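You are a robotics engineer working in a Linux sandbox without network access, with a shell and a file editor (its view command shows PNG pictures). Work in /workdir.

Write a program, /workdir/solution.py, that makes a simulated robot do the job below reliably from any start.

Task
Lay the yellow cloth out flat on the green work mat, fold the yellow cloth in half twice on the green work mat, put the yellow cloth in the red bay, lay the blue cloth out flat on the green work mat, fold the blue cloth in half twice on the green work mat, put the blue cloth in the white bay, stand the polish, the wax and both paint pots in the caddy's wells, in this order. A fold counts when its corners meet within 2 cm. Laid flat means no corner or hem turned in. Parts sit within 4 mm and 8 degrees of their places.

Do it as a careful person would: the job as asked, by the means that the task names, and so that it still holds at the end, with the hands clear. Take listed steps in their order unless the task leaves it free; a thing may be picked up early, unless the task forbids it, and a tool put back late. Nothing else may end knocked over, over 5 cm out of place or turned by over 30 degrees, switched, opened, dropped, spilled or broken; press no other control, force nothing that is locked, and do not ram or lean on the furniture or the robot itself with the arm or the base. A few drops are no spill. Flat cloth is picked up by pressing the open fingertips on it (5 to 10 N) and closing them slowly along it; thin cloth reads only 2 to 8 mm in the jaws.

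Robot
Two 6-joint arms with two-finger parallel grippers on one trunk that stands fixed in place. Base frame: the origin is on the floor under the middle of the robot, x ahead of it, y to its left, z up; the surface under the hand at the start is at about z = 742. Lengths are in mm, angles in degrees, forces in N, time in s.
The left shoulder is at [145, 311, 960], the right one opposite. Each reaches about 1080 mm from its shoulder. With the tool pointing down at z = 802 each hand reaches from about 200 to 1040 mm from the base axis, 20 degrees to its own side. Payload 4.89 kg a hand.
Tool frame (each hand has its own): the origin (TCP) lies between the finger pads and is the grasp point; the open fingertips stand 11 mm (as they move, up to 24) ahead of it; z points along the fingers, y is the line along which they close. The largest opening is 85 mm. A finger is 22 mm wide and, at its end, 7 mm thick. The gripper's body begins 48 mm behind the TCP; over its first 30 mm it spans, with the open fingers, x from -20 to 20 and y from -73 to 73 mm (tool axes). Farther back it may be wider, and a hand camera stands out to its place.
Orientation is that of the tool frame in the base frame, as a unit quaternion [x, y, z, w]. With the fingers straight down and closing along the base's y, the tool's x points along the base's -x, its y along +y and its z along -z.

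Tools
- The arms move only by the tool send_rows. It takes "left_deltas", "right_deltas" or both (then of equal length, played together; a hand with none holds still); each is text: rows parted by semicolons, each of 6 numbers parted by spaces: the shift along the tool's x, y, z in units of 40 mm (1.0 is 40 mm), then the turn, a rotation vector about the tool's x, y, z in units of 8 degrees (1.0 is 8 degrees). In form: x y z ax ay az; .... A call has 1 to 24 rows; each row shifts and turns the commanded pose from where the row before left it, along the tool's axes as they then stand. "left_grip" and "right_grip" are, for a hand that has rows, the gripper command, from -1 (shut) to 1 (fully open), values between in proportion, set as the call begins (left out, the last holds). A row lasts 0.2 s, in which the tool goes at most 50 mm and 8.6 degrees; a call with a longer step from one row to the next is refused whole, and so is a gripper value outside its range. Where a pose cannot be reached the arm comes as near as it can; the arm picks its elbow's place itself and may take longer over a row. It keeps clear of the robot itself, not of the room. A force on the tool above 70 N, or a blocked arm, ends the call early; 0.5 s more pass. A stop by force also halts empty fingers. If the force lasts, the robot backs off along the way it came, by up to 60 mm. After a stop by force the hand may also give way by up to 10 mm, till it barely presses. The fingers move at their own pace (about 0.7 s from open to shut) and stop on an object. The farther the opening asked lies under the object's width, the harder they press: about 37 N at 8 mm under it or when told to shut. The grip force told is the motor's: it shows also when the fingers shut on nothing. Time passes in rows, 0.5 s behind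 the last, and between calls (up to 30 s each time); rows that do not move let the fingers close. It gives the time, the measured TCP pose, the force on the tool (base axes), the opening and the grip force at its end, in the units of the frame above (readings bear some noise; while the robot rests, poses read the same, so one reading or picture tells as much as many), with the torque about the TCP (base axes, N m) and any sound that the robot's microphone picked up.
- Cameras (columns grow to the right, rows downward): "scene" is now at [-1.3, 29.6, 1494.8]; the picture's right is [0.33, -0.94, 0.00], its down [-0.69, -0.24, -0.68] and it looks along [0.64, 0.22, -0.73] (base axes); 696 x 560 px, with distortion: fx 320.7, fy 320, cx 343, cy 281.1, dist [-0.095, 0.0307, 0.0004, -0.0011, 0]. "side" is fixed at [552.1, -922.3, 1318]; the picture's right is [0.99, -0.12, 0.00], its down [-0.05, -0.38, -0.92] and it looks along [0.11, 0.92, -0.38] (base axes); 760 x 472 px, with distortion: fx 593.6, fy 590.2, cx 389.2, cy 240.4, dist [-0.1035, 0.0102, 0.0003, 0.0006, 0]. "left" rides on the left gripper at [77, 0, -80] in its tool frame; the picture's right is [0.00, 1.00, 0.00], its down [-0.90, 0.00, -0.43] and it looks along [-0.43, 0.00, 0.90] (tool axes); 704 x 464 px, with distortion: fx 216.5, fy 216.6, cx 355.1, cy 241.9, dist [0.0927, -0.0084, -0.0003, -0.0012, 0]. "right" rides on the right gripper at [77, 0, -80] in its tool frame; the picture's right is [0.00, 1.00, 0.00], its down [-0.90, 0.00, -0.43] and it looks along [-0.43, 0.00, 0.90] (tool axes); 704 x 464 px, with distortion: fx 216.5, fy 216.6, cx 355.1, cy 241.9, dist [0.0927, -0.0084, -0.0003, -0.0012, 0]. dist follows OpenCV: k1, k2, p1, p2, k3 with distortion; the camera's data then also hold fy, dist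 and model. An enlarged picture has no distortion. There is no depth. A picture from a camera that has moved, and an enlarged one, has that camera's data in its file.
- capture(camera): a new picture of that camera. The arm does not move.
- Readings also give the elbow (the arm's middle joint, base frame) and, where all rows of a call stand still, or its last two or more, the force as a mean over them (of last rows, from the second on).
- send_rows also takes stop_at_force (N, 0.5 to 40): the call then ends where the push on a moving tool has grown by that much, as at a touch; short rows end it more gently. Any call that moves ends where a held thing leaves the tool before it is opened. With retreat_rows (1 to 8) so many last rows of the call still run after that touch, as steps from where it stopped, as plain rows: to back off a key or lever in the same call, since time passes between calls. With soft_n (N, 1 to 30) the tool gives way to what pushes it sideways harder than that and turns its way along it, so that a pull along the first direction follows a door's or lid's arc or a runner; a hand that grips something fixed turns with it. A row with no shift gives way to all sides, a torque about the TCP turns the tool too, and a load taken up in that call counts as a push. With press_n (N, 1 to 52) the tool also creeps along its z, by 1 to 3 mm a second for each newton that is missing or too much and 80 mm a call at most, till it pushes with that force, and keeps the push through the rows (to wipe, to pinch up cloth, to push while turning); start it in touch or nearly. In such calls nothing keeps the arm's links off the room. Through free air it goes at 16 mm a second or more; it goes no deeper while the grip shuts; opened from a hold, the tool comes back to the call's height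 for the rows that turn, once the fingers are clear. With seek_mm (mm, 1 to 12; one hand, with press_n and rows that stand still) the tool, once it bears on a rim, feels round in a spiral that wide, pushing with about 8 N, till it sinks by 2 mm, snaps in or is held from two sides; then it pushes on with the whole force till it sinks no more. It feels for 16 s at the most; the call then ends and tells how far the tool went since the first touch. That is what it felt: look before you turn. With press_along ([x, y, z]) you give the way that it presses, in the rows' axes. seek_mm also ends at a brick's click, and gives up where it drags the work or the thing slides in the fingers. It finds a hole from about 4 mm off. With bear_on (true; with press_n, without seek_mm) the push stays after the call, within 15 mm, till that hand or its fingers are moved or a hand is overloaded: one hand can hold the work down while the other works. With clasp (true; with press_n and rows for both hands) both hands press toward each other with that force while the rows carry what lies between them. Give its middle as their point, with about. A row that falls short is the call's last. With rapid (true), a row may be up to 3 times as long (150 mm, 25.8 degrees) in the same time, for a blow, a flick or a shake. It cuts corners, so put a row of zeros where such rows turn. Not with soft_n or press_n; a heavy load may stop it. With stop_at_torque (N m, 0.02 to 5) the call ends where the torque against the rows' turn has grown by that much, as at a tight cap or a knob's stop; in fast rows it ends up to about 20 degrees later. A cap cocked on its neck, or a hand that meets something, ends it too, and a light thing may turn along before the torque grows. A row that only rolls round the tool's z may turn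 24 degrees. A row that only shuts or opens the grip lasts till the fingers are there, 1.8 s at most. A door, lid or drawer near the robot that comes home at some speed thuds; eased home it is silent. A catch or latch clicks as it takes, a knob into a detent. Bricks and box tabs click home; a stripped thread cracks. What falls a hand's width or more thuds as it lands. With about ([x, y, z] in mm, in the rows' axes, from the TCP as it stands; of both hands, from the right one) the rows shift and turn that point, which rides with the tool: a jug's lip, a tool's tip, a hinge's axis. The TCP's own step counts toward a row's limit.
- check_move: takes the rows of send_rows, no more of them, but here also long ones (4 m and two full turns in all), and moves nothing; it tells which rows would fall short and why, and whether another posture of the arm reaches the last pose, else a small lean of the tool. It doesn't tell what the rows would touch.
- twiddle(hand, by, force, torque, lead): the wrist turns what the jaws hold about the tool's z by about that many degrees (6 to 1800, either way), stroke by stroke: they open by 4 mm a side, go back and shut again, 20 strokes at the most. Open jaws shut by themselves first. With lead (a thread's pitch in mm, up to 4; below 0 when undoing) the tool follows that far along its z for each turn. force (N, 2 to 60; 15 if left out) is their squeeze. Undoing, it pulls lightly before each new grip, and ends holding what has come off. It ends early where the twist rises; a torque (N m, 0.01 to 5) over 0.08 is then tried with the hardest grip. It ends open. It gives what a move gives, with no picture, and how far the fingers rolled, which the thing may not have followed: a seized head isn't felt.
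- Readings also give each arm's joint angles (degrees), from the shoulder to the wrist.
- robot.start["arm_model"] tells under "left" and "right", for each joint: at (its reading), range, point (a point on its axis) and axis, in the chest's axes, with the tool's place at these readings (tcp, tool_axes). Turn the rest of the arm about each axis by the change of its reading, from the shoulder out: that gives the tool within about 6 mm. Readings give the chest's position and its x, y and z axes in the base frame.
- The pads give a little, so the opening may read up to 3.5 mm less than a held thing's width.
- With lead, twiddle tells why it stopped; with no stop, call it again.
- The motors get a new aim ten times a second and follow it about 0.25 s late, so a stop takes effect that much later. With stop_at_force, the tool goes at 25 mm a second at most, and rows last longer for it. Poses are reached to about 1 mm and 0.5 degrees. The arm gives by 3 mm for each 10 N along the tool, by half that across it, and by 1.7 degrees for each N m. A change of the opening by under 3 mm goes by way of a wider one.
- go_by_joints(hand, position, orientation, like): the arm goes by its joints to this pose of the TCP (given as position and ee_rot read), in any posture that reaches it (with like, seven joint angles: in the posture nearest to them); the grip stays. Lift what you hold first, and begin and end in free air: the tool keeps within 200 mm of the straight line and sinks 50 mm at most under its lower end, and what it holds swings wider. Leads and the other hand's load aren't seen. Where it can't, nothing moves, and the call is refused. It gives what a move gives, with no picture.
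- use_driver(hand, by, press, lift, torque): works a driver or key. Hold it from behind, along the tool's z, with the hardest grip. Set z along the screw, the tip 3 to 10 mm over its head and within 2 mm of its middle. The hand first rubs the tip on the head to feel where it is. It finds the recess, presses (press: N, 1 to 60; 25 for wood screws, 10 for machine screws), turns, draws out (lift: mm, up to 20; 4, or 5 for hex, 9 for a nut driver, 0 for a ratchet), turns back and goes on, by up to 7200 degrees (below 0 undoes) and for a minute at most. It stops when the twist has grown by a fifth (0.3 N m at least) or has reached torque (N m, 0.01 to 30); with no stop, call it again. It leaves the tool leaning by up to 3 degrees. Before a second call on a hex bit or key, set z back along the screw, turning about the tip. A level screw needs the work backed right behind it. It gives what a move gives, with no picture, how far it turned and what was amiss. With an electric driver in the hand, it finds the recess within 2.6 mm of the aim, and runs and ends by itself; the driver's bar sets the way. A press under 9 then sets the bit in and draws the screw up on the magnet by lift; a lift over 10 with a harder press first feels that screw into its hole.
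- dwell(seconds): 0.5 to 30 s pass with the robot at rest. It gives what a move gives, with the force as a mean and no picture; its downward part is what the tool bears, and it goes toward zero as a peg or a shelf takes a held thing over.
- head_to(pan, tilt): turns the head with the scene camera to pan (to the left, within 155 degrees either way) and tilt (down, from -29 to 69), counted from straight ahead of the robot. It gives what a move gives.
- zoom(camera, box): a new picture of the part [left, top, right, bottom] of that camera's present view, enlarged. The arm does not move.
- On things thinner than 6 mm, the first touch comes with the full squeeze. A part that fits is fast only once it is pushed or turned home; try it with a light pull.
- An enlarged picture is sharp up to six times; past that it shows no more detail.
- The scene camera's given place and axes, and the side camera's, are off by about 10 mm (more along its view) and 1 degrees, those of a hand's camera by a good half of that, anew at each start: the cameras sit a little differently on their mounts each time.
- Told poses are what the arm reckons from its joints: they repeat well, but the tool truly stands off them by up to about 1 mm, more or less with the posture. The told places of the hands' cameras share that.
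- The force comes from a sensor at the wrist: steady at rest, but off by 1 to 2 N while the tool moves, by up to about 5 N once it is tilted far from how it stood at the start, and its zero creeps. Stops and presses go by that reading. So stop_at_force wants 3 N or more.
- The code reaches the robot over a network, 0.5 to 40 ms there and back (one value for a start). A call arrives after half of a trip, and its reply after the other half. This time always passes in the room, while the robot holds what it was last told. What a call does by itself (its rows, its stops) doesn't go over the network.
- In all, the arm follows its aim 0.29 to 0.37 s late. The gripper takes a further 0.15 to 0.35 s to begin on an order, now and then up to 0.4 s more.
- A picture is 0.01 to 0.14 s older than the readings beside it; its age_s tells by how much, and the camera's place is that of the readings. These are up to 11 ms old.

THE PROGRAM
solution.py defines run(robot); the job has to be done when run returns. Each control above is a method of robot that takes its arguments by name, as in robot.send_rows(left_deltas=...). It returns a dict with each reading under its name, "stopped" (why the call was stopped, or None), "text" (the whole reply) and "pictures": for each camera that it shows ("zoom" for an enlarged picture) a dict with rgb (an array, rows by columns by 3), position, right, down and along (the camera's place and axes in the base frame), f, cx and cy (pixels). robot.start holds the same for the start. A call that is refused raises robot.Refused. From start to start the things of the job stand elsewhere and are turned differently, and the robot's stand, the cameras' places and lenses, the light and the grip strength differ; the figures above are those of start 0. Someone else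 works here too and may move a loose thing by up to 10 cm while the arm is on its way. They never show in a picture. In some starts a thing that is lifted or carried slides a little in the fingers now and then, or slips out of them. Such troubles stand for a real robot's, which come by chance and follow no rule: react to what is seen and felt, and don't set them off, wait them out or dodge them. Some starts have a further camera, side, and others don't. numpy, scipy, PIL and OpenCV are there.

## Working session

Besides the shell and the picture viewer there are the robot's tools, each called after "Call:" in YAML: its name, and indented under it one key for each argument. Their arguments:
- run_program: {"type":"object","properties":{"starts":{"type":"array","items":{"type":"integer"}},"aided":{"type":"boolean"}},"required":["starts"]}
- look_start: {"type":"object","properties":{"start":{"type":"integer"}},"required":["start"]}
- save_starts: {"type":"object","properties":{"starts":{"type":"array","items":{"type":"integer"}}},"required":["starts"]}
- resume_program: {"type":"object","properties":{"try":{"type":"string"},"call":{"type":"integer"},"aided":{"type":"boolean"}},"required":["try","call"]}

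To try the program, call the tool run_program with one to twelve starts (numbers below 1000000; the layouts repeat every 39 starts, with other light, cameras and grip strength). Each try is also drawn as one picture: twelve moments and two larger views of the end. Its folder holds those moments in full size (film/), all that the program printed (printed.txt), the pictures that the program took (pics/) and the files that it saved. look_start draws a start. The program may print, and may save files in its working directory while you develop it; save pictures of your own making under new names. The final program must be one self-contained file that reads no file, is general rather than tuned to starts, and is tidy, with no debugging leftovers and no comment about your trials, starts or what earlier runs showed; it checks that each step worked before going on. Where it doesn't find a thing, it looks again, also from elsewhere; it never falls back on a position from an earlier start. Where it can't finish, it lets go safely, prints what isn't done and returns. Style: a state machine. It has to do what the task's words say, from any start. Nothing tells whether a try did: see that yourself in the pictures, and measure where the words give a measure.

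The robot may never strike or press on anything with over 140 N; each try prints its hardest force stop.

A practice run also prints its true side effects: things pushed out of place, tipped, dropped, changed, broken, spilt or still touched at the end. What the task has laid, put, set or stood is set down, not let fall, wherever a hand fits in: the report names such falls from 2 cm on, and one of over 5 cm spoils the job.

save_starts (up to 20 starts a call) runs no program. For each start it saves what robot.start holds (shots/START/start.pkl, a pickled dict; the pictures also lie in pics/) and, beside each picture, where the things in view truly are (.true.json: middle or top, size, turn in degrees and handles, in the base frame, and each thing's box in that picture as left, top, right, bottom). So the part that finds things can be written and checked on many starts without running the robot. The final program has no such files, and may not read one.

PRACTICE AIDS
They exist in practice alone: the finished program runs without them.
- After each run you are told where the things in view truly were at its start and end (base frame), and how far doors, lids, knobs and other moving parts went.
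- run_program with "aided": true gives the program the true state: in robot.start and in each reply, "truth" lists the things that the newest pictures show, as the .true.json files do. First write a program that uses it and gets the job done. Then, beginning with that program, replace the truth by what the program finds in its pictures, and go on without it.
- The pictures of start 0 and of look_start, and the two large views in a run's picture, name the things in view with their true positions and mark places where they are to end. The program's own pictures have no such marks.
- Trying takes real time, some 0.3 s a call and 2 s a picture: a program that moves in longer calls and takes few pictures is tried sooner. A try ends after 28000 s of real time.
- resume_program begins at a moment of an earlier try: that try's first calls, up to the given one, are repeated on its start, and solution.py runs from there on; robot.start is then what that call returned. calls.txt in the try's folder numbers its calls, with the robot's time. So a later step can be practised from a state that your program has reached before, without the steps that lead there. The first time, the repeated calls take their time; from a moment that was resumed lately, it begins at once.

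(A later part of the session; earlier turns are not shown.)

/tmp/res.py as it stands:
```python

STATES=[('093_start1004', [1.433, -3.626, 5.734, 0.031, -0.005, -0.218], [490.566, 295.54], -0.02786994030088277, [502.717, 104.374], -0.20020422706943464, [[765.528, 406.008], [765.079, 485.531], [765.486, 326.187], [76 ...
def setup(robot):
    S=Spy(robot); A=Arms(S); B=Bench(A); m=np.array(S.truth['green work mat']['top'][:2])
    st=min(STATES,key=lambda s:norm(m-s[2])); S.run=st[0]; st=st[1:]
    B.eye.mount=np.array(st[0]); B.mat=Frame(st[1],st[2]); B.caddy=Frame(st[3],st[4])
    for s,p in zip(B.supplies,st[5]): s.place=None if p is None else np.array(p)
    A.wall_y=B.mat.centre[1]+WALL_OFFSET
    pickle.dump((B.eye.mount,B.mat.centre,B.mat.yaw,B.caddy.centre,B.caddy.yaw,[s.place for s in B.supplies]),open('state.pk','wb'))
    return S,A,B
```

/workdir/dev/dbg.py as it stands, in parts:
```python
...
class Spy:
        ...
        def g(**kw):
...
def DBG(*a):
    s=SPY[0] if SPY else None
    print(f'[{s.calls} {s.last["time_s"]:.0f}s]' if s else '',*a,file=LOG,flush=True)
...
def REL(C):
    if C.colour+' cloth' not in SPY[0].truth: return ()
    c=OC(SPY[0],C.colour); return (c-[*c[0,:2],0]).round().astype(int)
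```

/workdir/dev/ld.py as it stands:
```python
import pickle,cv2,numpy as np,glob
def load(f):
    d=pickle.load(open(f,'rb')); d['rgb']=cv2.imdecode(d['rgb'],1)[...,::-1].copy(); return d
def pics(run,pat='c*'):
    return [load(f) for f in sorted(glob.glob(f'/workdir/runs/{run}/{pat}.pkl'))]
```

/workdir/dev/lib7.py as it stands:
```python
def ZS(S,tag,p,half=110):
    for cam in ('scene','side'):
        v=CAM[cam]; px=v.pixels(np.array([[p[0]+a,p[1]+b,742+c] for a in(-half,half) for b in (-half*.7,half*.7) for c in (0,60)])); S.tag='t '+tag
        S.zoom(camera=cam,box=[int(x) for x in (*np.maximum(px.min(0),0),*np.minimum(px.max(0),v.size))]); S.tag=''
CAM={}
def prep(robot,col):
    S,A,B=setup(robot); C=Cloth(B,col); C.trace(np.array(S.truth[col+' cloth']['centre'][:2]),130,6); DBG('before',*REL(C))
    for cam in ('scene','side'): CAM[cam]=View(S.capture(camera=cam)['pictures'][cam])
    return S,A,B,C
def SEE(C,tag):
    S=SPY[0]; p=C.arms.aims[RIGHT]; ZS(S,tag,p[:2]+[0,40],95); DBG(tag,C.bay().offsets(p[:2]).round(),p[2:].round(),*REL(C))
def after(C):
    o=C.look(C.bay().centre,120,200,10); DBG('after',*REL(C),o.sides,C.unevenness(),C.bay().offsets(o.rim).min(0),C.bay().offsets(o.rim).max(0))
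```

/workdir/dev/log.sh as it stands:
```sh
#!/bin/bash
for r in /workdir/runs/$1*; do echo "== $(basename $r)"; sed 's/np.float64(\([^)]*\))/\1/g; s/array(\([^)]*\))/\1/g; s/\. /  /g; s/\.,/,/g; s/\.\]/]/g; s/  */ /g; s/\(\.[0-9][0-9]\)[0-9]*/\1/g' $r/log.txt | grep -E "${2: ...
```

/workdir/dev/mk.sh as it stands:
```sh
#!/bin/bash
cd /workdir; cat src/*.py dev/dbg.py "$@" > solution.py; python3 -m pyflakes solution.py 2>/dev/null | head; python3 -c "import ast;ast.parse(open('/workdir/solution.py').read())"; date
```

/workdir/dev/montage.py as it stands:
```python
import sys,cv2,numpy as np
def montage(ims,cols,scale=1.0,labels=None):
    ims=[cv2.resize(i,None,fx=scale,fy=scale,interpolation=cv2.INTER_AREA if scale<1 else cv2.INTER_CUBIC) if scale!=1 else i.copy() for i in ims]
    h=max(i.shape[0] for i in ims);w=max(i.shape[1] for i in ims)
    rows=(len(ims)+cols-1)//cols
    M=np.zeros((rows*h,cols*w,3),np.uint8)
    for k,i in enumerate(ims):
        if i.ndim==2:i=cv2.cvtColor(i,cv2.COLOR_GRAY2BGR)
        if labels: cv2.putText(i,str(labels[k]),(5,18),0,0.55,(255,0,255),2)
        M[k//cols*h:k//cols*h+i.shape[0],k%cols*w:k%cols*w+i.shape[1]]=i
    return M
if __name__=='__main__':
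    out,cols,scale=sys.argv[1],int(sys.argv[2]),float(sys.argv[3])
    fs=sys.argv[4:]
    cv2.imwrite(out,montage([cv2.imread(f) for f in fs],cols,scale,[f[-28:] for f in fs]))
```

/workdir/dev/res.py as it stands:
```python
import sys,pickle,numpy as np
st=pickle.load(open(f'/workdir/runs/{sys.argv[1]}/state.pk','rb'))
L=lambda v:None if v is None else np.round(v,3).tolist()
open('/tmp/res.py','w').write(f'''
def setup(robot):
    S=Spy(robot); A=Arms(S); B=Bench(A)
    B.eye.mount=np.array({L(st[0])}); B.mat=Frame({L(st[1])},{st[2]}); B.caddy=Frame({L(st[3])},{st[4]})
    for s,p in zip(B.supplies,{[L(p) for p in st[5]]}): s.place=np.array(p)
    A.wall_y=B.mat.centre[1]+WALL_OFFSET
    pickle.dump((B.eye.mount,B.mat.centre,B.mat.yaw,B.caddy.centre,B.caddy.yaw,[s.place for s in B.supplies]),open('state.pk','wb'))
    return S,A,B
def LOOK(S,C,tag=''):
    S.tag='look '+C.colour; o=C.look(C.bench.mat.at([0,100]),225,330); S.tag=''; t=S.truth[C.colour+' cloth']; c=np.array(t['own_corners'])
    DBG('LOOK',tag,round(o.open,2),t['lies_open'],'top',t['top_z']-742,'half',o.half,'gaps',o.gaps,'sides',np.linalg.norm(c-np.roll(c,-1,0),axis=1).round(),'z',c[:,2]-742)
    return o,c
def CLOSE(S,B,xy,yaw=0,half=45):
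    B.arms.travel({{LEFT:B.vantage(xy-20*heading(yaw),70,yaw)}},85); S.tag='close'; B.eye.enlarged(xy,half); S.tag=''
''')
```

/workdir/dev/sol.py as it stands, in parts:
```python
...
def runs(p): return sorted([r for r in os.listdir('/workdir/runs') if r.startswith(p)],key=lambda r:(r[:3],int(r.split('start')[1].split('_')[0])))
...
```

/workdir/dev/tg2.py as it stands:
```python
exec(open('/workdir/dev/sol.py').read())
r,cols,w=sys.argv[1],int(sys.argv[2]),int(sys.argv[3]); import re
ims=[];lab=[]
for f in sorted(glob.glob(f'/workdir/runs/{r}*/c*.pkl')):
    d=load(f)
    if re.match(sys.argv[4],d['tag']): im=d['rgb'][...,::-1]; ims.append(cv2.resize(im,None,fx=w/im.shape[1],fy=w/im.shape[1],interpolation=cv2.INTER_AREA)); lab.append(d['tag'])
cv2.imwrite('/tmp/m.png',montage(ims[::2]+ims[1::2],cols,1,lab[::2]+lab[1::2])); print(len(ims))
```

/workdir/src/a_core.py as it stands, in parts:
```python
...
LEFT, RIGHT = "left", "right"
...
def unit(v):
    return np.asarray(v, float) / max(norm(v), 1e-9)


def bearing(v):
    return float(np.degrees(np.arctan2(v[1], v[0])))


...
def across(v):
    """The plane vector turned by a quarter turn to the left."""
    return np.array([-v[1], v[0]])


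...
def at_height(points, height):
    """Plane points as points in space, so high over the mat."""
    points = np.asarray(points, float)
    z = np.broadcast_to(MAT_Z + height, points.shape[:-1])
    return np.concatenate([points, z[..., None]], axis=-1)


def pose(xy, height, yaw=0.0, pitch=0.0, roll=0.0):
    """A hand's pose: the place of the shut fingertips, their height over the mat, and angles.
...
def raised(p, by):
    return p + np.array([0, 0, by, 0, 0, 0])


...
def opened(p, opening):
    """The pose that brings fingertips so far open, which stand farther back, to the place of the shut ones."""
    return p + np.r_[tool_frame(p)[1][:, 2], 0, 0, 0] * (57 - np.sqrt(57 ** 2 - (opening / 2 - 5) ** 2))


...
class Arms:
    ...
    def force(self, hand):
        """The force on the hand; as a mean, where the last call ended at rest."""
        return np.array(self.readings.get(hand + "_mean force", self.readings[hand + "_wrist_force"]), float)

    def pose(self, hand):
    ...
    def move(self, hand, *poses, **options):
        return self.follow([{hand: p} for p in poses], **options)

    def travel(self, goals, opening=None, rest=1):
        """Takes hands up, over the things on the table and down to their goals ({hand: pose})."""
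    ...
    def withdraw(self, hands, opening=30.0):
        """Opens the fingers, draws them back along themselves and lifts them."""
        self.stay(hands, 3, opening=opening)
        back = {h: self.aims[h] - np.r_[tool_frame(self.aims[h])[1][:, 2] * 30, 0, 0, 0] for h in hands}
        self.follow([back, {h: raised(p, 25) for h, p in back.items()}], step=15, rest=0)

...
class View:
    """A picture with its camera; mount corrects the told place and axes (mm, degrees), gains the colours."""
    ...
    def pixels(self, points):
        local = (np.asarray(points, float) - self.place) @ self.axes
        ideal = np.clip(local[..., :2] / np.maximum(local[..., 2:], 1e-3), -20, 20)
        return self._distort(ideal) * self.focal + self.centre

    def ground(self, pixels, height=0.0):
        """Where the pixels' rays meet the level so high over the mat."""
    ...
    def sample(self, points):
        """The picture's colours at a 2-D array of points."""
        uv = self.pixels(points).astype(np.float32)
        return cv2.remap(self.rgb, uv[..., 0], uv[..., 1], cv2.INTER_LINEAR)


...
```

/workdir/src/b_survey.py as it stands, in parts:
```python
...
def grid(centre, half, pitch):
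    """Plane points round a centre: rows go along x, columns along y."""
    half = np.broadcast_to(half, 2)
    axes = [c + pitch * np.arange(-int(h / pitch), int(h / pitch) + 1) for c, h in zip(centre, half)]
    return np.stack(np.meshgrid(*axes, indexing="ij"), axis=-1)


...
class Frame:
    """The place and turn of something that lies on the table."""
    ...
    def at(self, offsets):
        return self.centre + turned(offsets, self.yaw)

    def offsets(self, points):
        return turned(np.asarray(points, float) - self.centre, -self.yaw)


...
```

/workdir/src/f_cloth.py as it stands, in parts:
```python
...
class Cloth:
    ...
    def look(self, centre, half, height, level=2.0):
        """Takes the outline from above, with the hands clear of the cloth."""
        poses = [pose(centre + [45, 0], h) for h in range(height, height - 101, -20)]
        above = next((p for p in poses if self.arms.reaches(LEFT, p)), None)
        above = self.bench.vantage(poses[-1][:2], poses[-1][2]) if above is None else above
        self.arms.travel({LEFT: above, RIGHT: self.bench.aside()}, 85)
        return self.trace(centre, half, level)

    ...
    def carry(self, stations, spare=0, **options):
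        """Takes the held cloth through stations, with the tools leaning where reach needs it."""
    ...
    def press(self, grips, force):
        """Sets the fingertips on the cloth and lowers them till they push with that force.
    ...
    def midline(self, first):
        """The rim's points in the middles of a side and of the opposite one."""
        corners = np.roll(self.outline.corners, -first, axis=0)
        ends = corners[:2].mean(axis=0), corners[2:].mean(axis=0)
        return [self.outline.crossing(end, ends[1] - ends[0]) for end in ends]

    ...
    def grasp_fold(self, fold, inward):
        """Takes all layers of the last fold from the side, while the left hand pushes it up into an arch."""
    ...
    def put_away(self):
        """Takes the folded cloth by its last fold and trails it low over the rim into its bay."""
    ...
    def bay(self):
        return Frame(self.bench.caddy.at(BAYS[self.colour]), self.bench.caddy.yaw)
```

View /tmp/m.png

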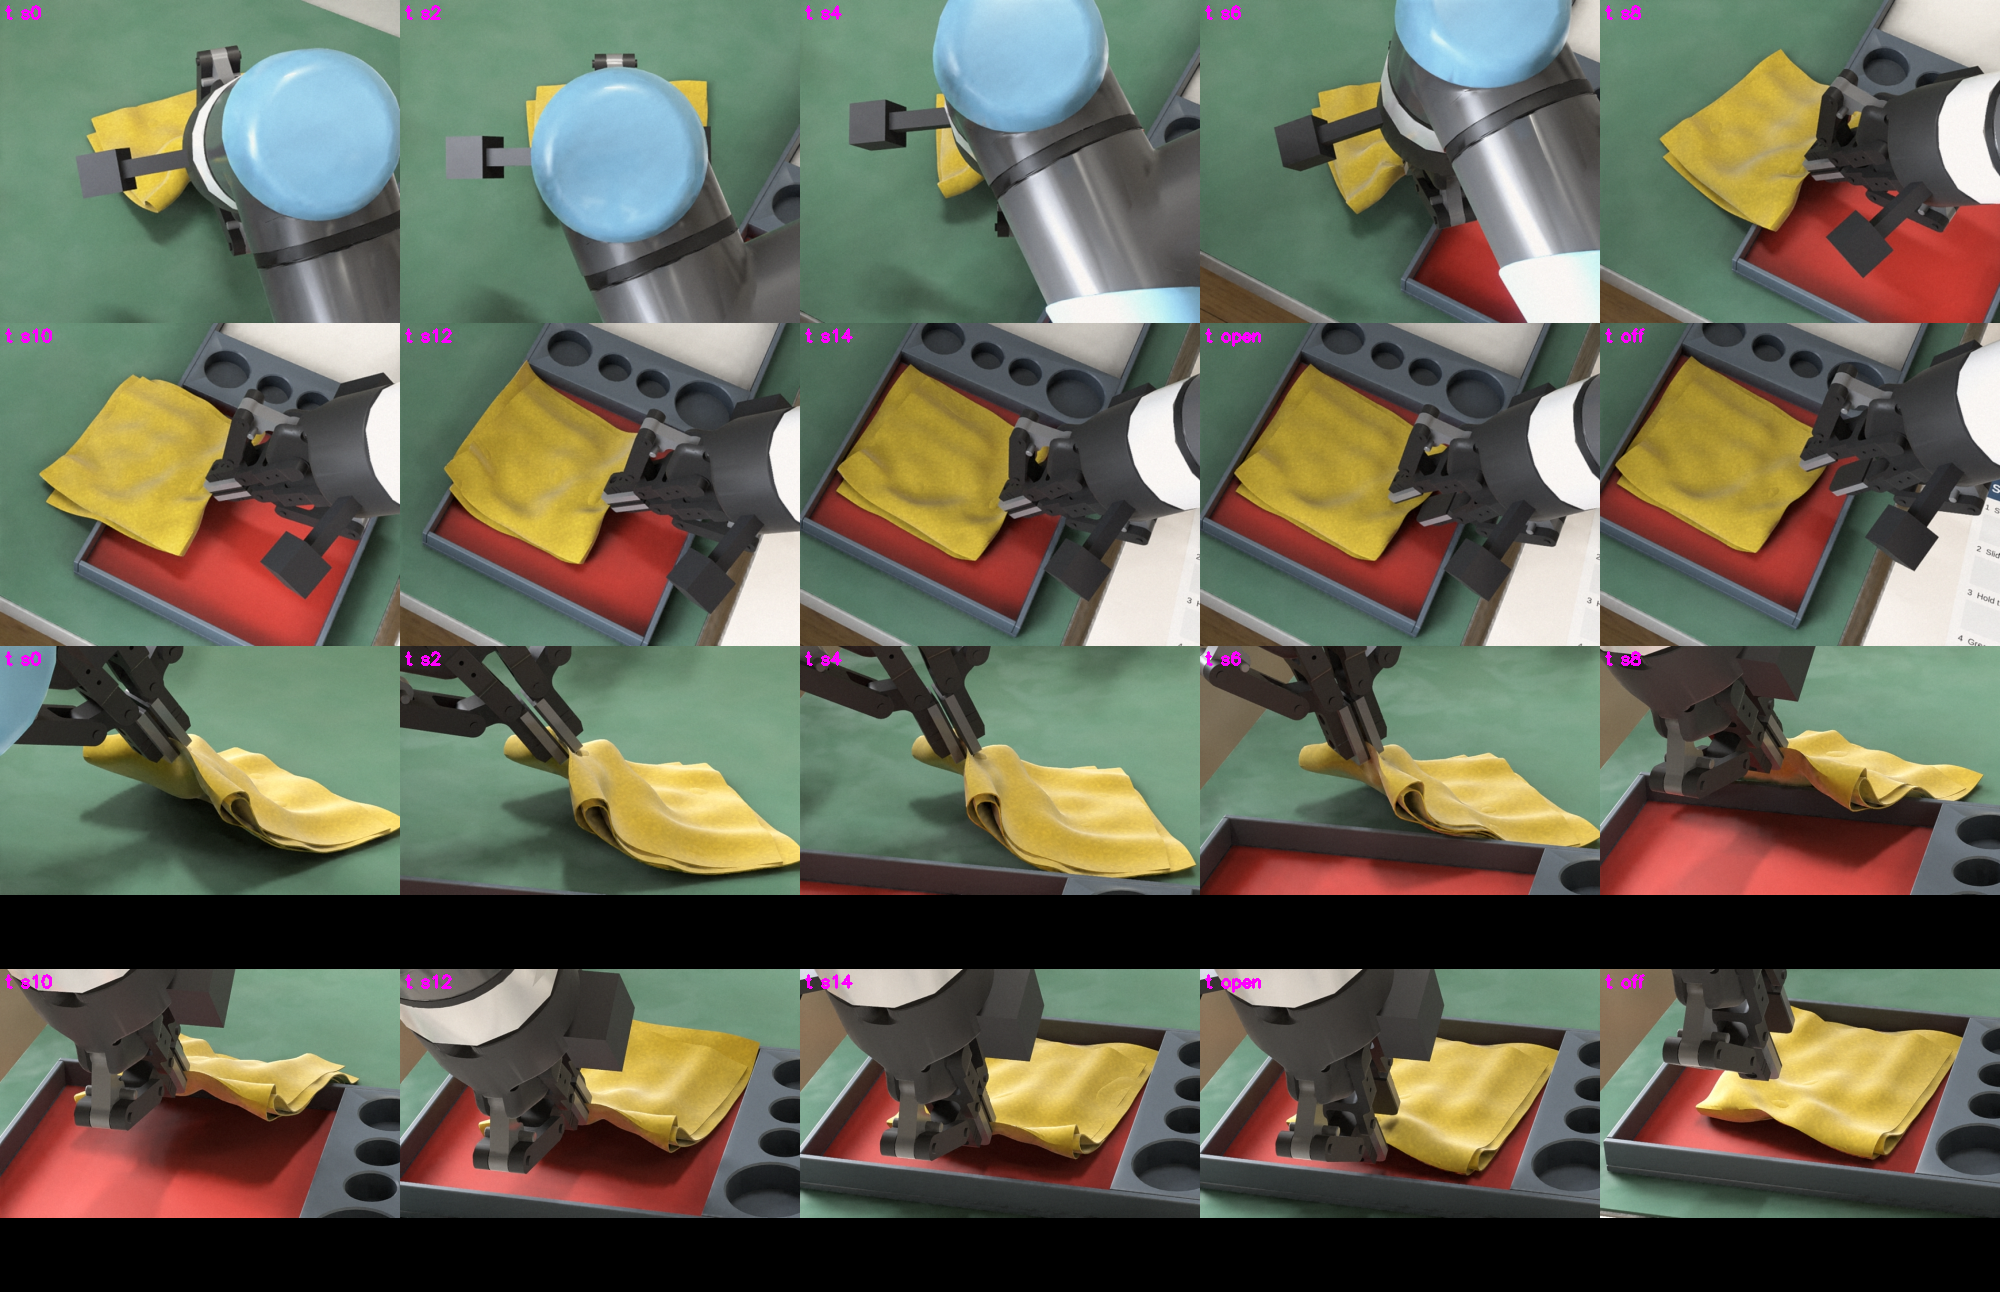

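```bash
cd /workdir; cat >> dev/lib7.py <<'E'
def hang(C,up,down,see=True):
    A=C.arms; bay=C.bay(); inward=across(unit(C.outline.corners[1]-C.outline.corners[0]))
    C.grasp_fold(C.midline(0)[0],inward); g=A.aims[RIGHT]; yaw=bearing(inward)-90
    st=[pose(g[:2]+d*inward,h,yaw,0,t) for d,h,t in up]+[pose(bay.at([0,y]),h,bay.yaw,0,t) for y,h,t in down]
    for i,p in enumerate(st):
        C.carry([{RIGHT:p,'step':12}],rest=1)
        if see: SEE(C,f's{i}')
    A.withdraw([RIGHT],22); SEE(C,'off'); after(C)
E
cat > dev/e51.py <<'E'
def run(robot):
    S,A,B,C=prep(robot,'yellow')
    hang(C,[(15,70,40),(55,120,30),(65,160,25)],[(30,160,25),(25,125,30),(0,95,38),(-28,58,38),(-50,19,28)])
E
dev/mk.sh /tmp/res.py dev/lib7.py dev/e51.py
```

```text
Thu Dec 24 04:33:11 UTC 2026
```

Call:
resume_program:
  try: "093_start1004"
  call: 170
  aided: true

```text
start 1004: the program ran to its end; ended at 377 s after 53 calls; force stops 0; side effects: none; picture: runs/095_start1004/film.png
truly, at the start (base frame, mm): yellow cloth middle [399.0, 710.0, 757.0], its own corners [[309.0, 709.0, 742.0], [381.0, 697.0, 741.0], [486.0, 667.0, 741.0], [479.0, 775.0, 743.0]], 24% lying open; green work mat top [490.0, 295.0, 742.0], turned -90.0 degrees; red bay top [389.0, 103.0, 746.0], turned -90.0 degrees; blue cloth middle [653.0, 676.0, 753.0], its own corners [[565.0, 704.0, 742.0], [621.0, 641.0, 741.0], [685.0, 631.0, 753.0], [655.0, 778.0, 742.0]], 30% lying open; white bay top [617.0, 103.0, 746.0], turned -90.0 degrees; polish bottle middle [652.0, 405.0, 786.0], turned 177.0 degrees; wax tin middle [509.0, 423.0, 760.0], turned 42.0 degrees; paint pot middle [677.0, 235.0, 762.0], turned -97.0 degrees; paint pot middle [601.0, 361.0, 762.0], turned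 8.0 degrees; polishing caddy middle [503.0, 103.0, 752.0], turned -90.0 degrees; instruction sheet middle [385.0, -150.0, 750.0], its own corners [[273.0, -87.0, 750.0], [288.0, -235.0, 750.0], [497.0, -213.0, 750.0], [482.0, -66.0, 750.0]], 100% lying open; parts scale middle [665.0, -250.0, 759.0], turned -90.0 degrees; parts scale tare button middle [579.0, -305.0, 769.0], slid to -0.0 (shut 0.0, open 2.0)
truly, at the end (base frame, mm): yellow cloth middle [381.0, 125.0, 761.0], its own corners [[374.0, 239.0, 743.0], [453.0, 133.0, 747.0], [417.0, 111.0, 747.0], [376.0, 218.0, 751.0]], 29% lying open; green work mat top [490.0, 295.0, 742.0], turned -90.0 degrees; red bay top [389.0, 103.0, 746.0], turned -90.0 degrees; blue cloth middle [653.0, 676.0, 753.0], its own corners [[565.0, 704.0, 742.0], [621.0, 641.0, 741.0], [685.0, 631.0, 753.0], [655.0, 778.0, 742.0]], 30% lying open; white bay top [617.0, 103.0, 746.0], turned -90.0 degrees; polish bottle middle [766.0, 405.0, 784.0], turned 177.0 degrees; wax tin middle [766.0, 486.0, 758.0], turned 42.0 degrees; paint pot middle [766.0, 244.0, 760.0], turned -97.0 degrees; paint pot middle [766.0, 325.0, 760.0], turned 8.0 degrees; instruction sheet middle [385.0, -150.0, 750.0], its own corners [[273.0, -87.0, 750.0], [288.0, -235.0, 750.0], [497.0, -213.0, 750.0], [482.0, -66.0, 750.0]], 100% lying open; polishing caddy middle [503.0, 103.0, 752.0], turned -90.0 degrees; parts scale tare button middle [579.0, -305.0, 769.0], slid to -0.0 (shut 0.0, open 2.0); parts scale middle [665.0, -250.0, 759.0], turned -90.0 degrees; art brush middle [650.0, -392.0, 755.0], turned -1.0 degrees; art brush middle [665.0, -420.0, 755.0], turned 2.0 degrees
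truly, parts that move: parts scale tare button slides from 0 (shut) to 2 (open) mm: -0 at the start, -0 to -0 on the way, -0 at the end
```

```bash
cd /workdir; dev/log.sh 095; python3 dev/tg2.py 095 5 400 't [so]'
```

```text
== 095_start1004
[2 321s] before [0 0 7] [ -2 -11 5] [-6 -7 1] [ -4 -14 1]
[16 341s] arch [0.2 2.5 5.6] [ 0.1 -0.5 1.1]
[21 350s] held 1.6
[25 352s] s0 [174 228] [70 -6 0 40] [0 0 3] [ -1 -12 4] [ -6 -11 1] [ -5 -17 1]
[28 354s] s1 [178 267] [120 -6 0 30] [0 0 4] [ -6 -36 11] [-27 -66 2] [-11 -37 1]
[31 356s] s2 [179 277] [160 -6 0 25] [0 0 4] [ 9 -48 47] [-20 -83 45] [ -6 -33 0]
[35 363s] s3 [ 0 30] [160 -0 0 25] [0 0 1] [ 63 -116 46] [ 39 -138 38] [ 12 -27 1]
[38 365s] s4 [-0 25] [125 -0 0 30] [0 0 4] [ 67 -123 15] [ 37 -160 5] [ 4 -33 0]
[41 366s] s5 [0 0] [95 -0 0 38] [0 0 5] [ 68 -120 5] [ 38 -151 5] [ 4 -32 1]
[44 368s] s6 [ 0 -28] [58 -0 0 38] [0 0 3] [ 73 -119 5] [ 41 -143 5] [ 3 -32 1]
[47 370s] s7 [ -0 -50] [19 -0 0 28] [0 0 1] [ 81 -106 5] [ 45 -128 5] [ 2 -20 12]
[51 373s] off [ -0 -64] [70 -0 0 28] [0 0 1] [ 79 -106 5] [ 43 -128 5] [ 2 -21 9]
[53 376s] after [0 0 1] [ 79 -106 5] [ 43 -128 5] [ 2 -21 9] [ 81.9 196.6 42 235.8] 0.19 [-65.3 -74.9] [ 61.7 128.9]
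18
```

View /tmp/m.png

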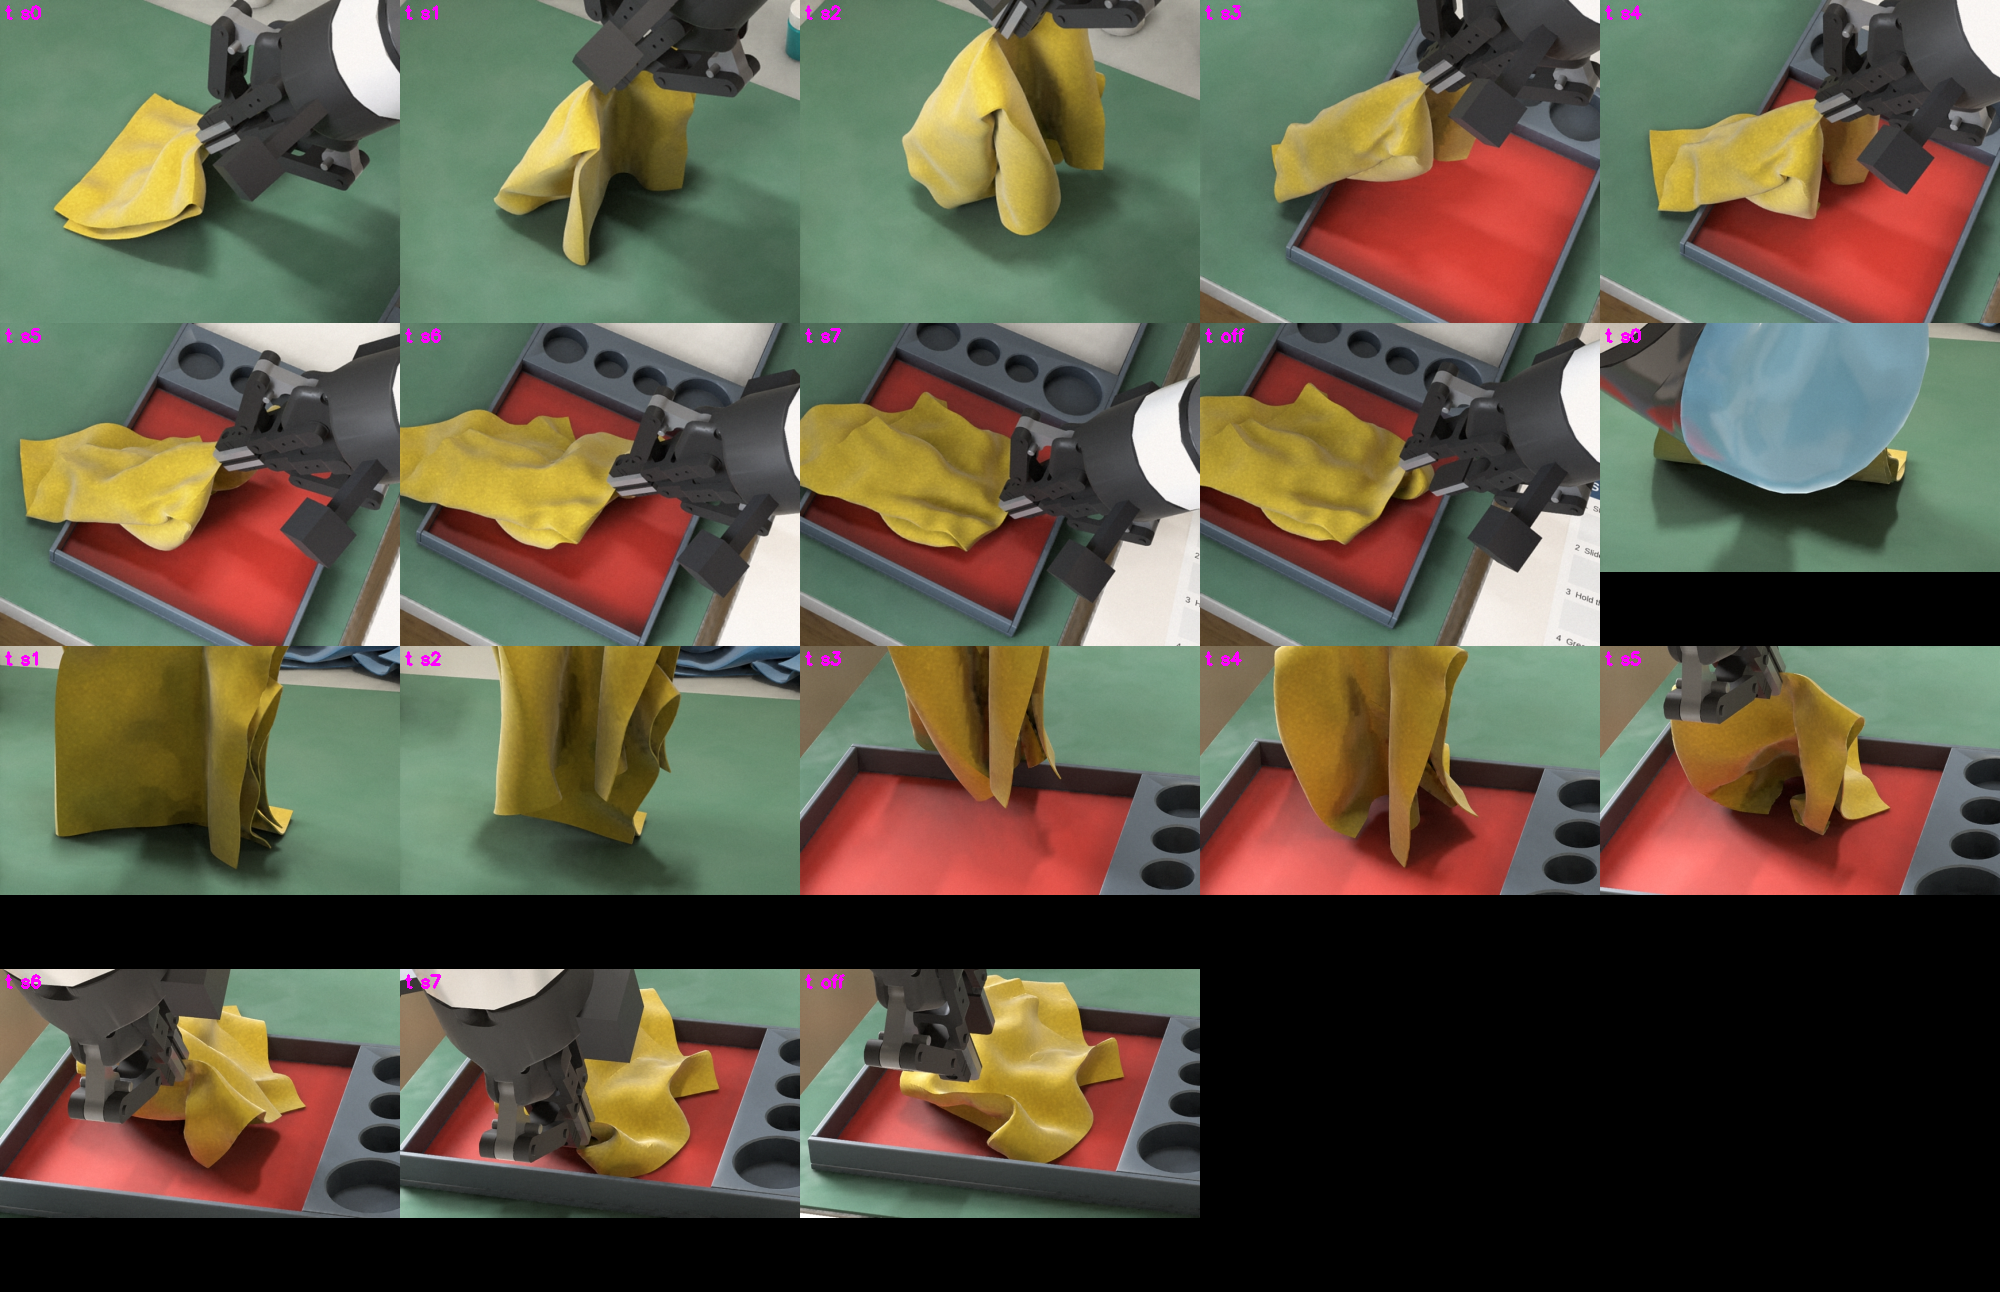

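```bash
cd /workdir; cat >> dev/lib7.py <<'E'
def twist(C,w=70,force=6,turn=90):
    A=C.arms; f=C.outline.frame; p=opened(pose(f.centre,0,f.yaw-45),w)
    A.travel({LEFT:raised(p,40)},w,rest=0); C.press({LEFT:p},force); DBG('pressed',A.force(LEFT),A.aims[LEFT]-p)
    q=A.aims[LEFT]+[0,0,0,turn-f.yaw,0,0]; A.move(LEFT,q,raised(q,30),step=15,rest=0)
    o=C.look(f.centre,130,200,6); DBG('turned',*REL(C),o.sides,o.frame.yaw)
def watch(C,n=3):
    carry=C.carry
    def slow(st):
        for i in range(0,len(st),n): carry(st[i:i+n]); SEE(C,f's{i}')
    C.carry=slow
E
cat > dev/e52.py <<'E'
def run(robot):
    S,A,B,C=prep(robot,'yellow'); twist(C); watch(C,4); C.put_away(); after(C)
E
dev/mk.sh /tmp/res.py dev/lib7.py dev/e52.py; sed -i 's/ims\[::2\]+ims\[1::2\]/ims/; s/lab\[::2\]+lab\[1::2\]/lab/' dev/tg2.py
```

```text
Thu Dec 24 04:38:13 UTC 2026
```

Call:
resume_program:
  try: "093_start1004"
  call: 170
  aided: true

```text
start 1004: the program ran to its end; ended at 385 s after 45 calls; force stops 0; side effects: none; picture: runs/096_start1004/film.png
truly, at the start (base frame, mm): yellow cloth middle [399.0, 710.0, 757.0], its own corners [[309.0, 709.0, 742.0], [381.0, 697.0, 741.0], [486.0, 667.0, 741.0], [479.0, 775.0, 743.0]], 24% lying open; green work mat top [490.0, 295.0, 742.0], turned -90.0 degrees; red bay top [389.0, 103.0, 746.0], turned -90.0 degrees; blue cloth middle [653.0, 676.0, 753.0], its own corners [[565.0, 704.0, 742.0], [621.0, 641.0, 741.0], [685.0, 631.0, 753.0], [655.0, 778.0, 742.0]], 30% lying open; white bay top [617.0, 103.0, 746.0], turned -90.0 degrees; polish bottle middle [652.0, 405.0, 786.0], turned 177.0 degrees; wax tin middle [509.0, 423.0, 760.0], turned 42.0 degrees; paint pot middle [677.0, 235.0, 762.0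], turned -97.0 degrees; paint pot middle [601.0, 361.0, 762.0], turned 8.0 degrees; polishing caddy middle [503.0, 103.0, 752.0], turned -90.0 degrees; instruction sheet middle [385.0, -150.0, 750.0], its own corners [[273.0, -87.0, 750.0], [288.0, -235.0, 750.0], [497.0, -213.0, 750.0], [482.0, -66.0, 750.0]], 100% lying open; parts scale middle [665.0, -250.0, 759.0], turned -90.0 degrees; parts scale tare button middle [579.0, -305.0, 769.0], slid to -0.0 (shut 0.0, open 2.0)
truly, at the end (base frame, mm): yellow cloth middle [401.0, 126.0, 753.0], its own corners [[347.0, 170.0, 758.0], [359.0, 170.0, 757.0], [418.0, 232.0, 752.0], [423.0, 228.0, 764.0]], 32% lying open; green work mat top [490.0, 295.0, 742.0], turned -90.0 degrees; red bay top [389.0, 103.0, 746.0], turned -90.0 degrees; blue cloth middle [653.0, 676.0, 753.0], its own corners [[565.0, 704.0, 742.0], [621.0, 641.0, 741.0], [685.0, 631.0, 753.0], [655.0, 778.0, 742.0]], 30% lying open; white bay top [617.0, 103.0, 746.0], turned -90.0 degrees; polish bottle middle [766.0, 405.0, 784.0], turned 177.0 degrees; wax tin middle [766.0, 486.0, 758.0], turned 42.0 degrees; paint pot middle [766.0, 244.0, 760.0], turned -97.0 degrees; paint pot middle [766.0, 325.0, 760.0], turned 8.0 degrees; instruction sheet middle [385.0, -150.0, 750.0], its own corners [[273.0, -87.0, 750.0], [288.0, -235.0, 750.0], [497.0, -213.0, 750.0], [482.0, -66.0, 750.0]], 100% lying open; polishing caddy middle [503.0, 103.0, 752.0], turned -90.0 degrees; parts scale tare button middle [579.0, -305.0, 769.0], slid to -0.0 (shut 0.0, open 2.0); parts scale middle [665.0, -250.0, 759.0], turned -90.0 degrees; art brush middle [650.0, -392.0, 755.0], turned -1.0 degrees; art brush middle [665.0, -420.0, 755.0], turned 2.0 degrees
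truly, parts that move: parts scale tare button slides from 0 (shut) to 2 (open) mm: -0 at the start, -0 to -0 on the way, -0 at the end
```

```bash
cd /workdir; dev/log.sh 096; python3 dev/tg2.py 096 5 400 't |look'
```

```text
== 096_start1004
[2 321s] before [0 0 7] [ -2 -11 5] [-6 -7 1] [ -4 -14 1]
[8 329s] pressed [-1.2 -0.7 4.1] [0 0 1.1 0 0 0 ]
[11 335s] turned [0 0 6] [10 -3 6] [ 8 -5 1] [14 -5 1] [124.8 130.6 137.1 131.6] -6.00
[23 356s] arch [-1.4 1.7 9.5] [ 0.1 -0.2 1.1]
[28 365s] held 2.0
[32 369s] s0 [ 69 175] [ 50 -61 0 36] [0 0 5] [ 7 -10 5] [41 1 2] [44 -6 3]
[35 372s] s4 [-17 110] [ 50 -47 0 18] [0 0 6] [ 8 -9 6] [78 4 1] [79 -3 4]
[38 376s] s8 [ 0 20] [50 -0 0 38] [0 0 7] [12 -3 6] [75 60 1] [79 54 4]
[41 378s] s12 [ -0 -47] [19 -0 0 28] [ 0 0 17] [12 1 15] [71 62 11] [76 58 23]
[45 385s] after [ 0 0 16] [12 0 15] [71 62 10] [76 58 22] [146.6 182.5 114.1 219.9] 0.21 [-66 -72.9] [ 94.9 129 ]
14
```

View /tmp/m.png

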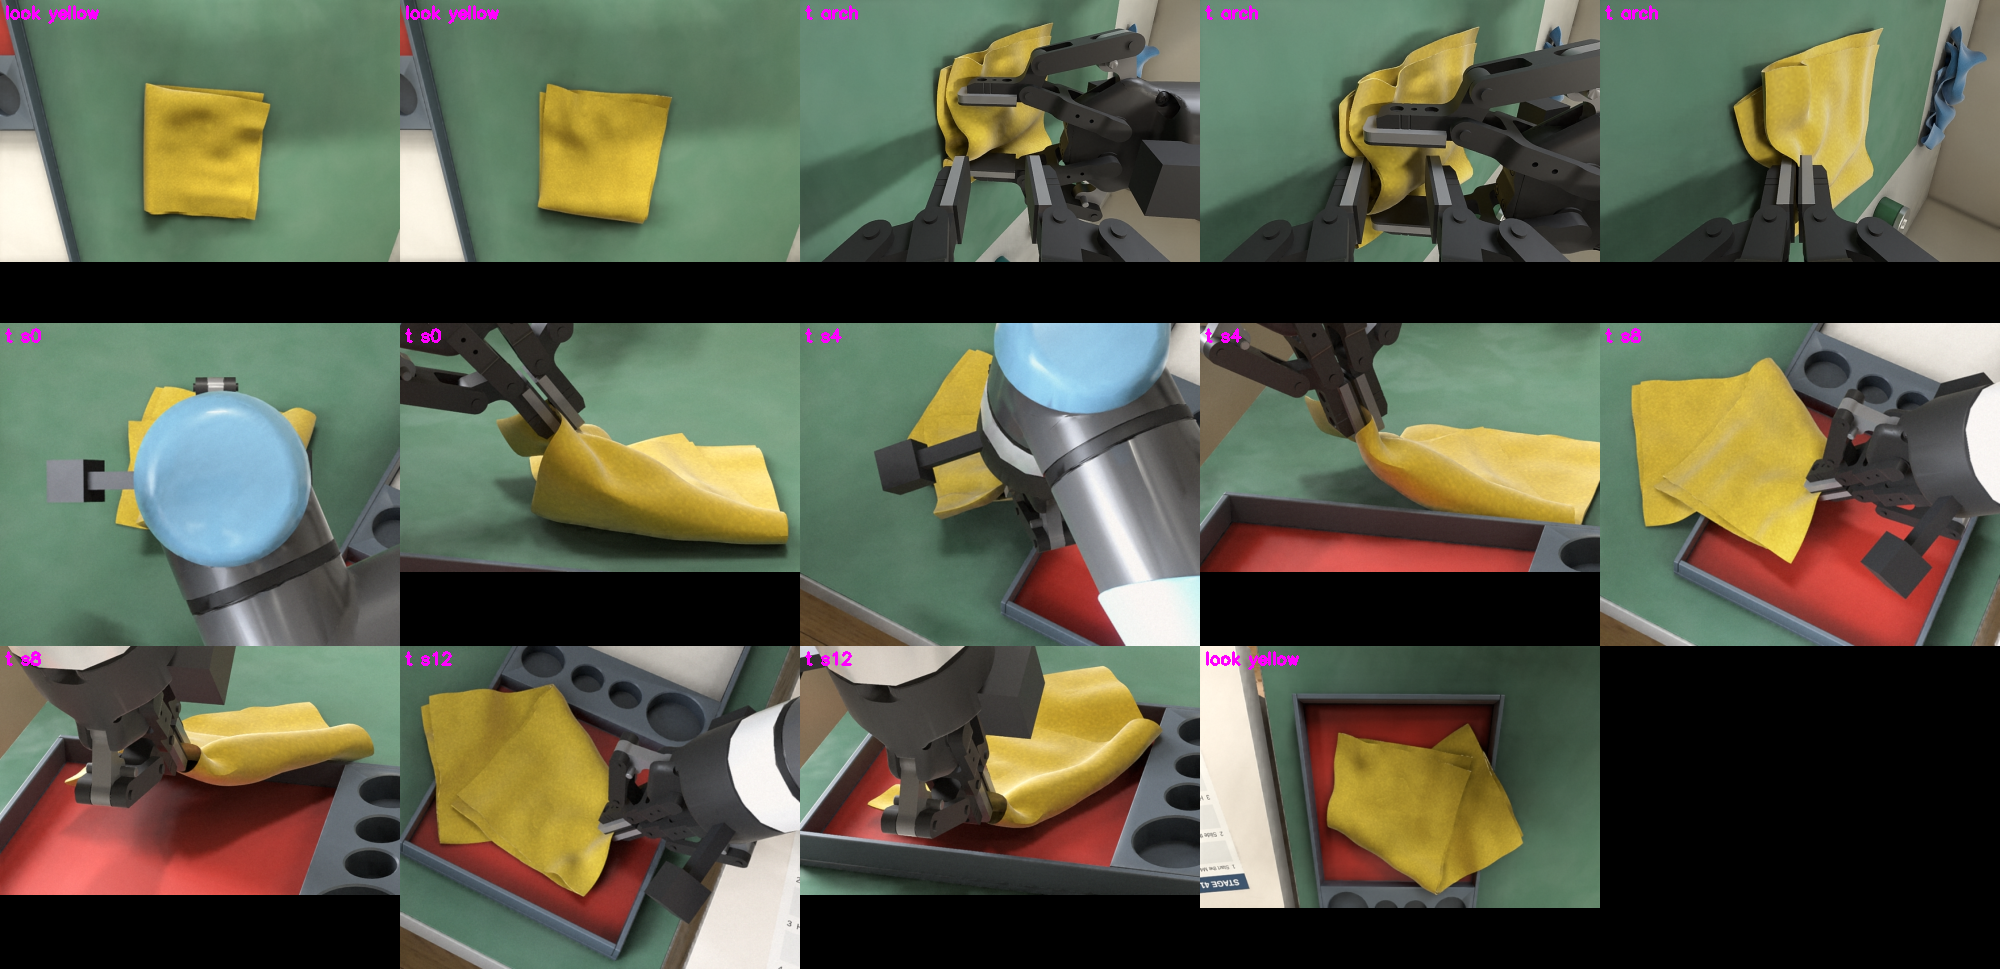

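```bash
cd /workdir; cat > /tmp/st.py <<'E'
exec(open('/workdir/dev/sol.py').read())
import re
ims=[];lab=[]
for r in runs('093'):
    st=pickle.load(open(f'/workdir/runs/{r}/state.pk','rb')); K=Frame(st[3],st[4])
    for l in open(f'/workdir/runs/{r}/log.txt'):
        if '> fold_once' in l: cf=int(l[1:].split()[0])
        if 'overweight' in l: ow=l.split('overweight')[1].strip()
        if 'swing' in l: sw=l.split()[-1]
        if 'strip' not in l: continue
        c=int(l[1:].split()[0]); d=load(f'/workdir/runs/{r}/c{c:04d}_zoom.pkl'); col='blue' if 'blue' in d['tag'] else 'yellow'; C=np.array(d['truth'][col+' cloth']['own_corners']); v=View(d,st[0])
        o=np.argsort(-C[:,1]); order=sorted(o[:2],key=lambda i:C[i,2])+sorted(o[2:],key=lambda i:-C[i,2]); hx=max(78,624-K.centre[0])
        F=np.array(load(f'/workdir/runs/{r}/c{cf:04d}_zoom.pkl')['truth'][col+' cloth']['own_corners'])[order,:2]; fr=Frame(F.mean(0),bearing(F[0]+F[1]-F[2]-F[3])-90)
        print(f'{r[9:]:>4}',c,K.centre[0].round(),(np.c_[K.offsets(C[order,:2])-[hx,0],C[order,2]-742]).round().astype(int).tolist(),'flat',fr.offsets(F).round().astype(int).tolist(),sw)
        g=K.at(grid([hx-55,190],(95,150),1/1.3)); im=np.clip(v.sample(at_height(g,4))[...,::-1],0,255).astype(np.uint8).copy()
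        for q in C:
            q=K.offsets(v.ground(v.pixels(q),4))-K.offsets(g[0,0]); cv2.circle(im,(int(q[1]*1.3),int(q[0]*1.3)),2,(255,0,255),1)
        ims.append(im); lab.append(f'{r[9:]} {c}')
cv2.imwrite('/tmp/m.png',montage(ims,5,1,lab))
E
python3 /tmp/st.py | sed 's/, / /g'
```

```text
1002 454 503.0 [[-3 307 7] [-1 305 8] [-34 71 20] [-7 63 11]] flat [[-124 120] [124 128] [117 -116] [-117 -133]] 0.9
1004 157 503.0 [[2 312 1] [4 306 5] [-1 58 17] [-4 65 16]] flat [[-127 130] [127 122] [125 -131] [-125 -121]] 0.9
1004 356 503.0 [[-16 289 0] [-7 316 1] [-4 66 23] [-22 59 6]] flat [[-124 119] [124 130] [123 -123] [-123 -126]] 0.9
1008 208 651.0 [[2 310 1] [-1 312 8] [-1 69 34] [-4 61 21]] flat [[-125 125] [125 126] [125 -125] [-125 -127]] 0.8
1008 348 651.0 [[2 316 1] [1 310 4] [1 63 27] [-5 67 20]] flat [[-127 132] [127 121] [125 -130] [-125 -123]] 0.8
1012 177 752.0 [[-15 321 1] [-6 308 1] [-5 74 24] [-2 64 22]] flat [[123 131] [-123 122] [122 -124] [-122 -128]] 0.8
1013 192 554.0 [[0 313 1] [0 304 7] [-1 59 31] [-4 67 22]] flat [[-125 130] [125 119] [125 -130] [-125 -119]] 0.9
1013 324 554.0 [[2 315 1] [2 309 3] [-3 60 24] [-4 67 20]] flat [[-128 129] [128 122] [123 -130] [-123 -120]] 0.9
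1014 140 702.0 [[-11 290 0] [0 313 1] [0 68 30] [-1 60 15]] flat [[-124 116] [124 134] [127 -120] [-127 -130]] 0.9
1014 378 702.0 [[-1 301 1] [2 313 9] [0 68 26] [-4 62 19]] flat [[-124 116] [124 133] [124 -123] [-124 -125]] 0.9
1018 241 554.0 [[-10 297 0] [1 314 1] [2 67 21] [-2 63 13]] flat [[-123 123] [123 130] [126 -126] [-126 -127]] 0.8
1018 375 554.0 [[2 316 1] [0 310 5] [1 60 26] [-1 68 21]] flat [[-126 130] [126 122] [126 -131] [-126 -121]] 0.9
1023 309 652.0 [[1 307 1] [1 316 11] [2 77 24] [-2 62 20]] flat [[-125 119] [125 128] [125 -115] [-125 -133]] 0.8
1023 446 652.0 [[-12 291 0] [-1 311 13] [2 73 28] [-1 62 16]] flat [[-121 118] [121 130] [128 -119] [-128 -128]] 0.7
1026 373 504.0 [[-15 304 8] [1 315 11] [2 69 28] [1 64 22]] flat [[-117 115] [117 134] [126 -118] [-126 -131]] 0.9
1034 278 604.0 [[0 317 6] [-12 315 7] [3 69 28] [0 70 26]] flat [[-127 130] [127 124] [127 -129] [-127 -124]] 1.0
1034 407 604.0 [[2 301 1] [3 311 4] [-5 66 32] [-11 59 13]] flat [[-128 121] [128 131] [124 -124] [-124 -128]] 1.0
1038 187 501.0 [[3 311 1] [4 311 6] [0 65 32] [-2 61 16]] flat [[-126 129] [126 126] [126 -128] [-126 -127]] 0.8
1038 340 501.0 [[6 312 1] [2 308 5] [2 62 28] [-3 68 22]] flat [[-126 127] [126 119] [127 -127] [-127 -119]] 0.8
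```

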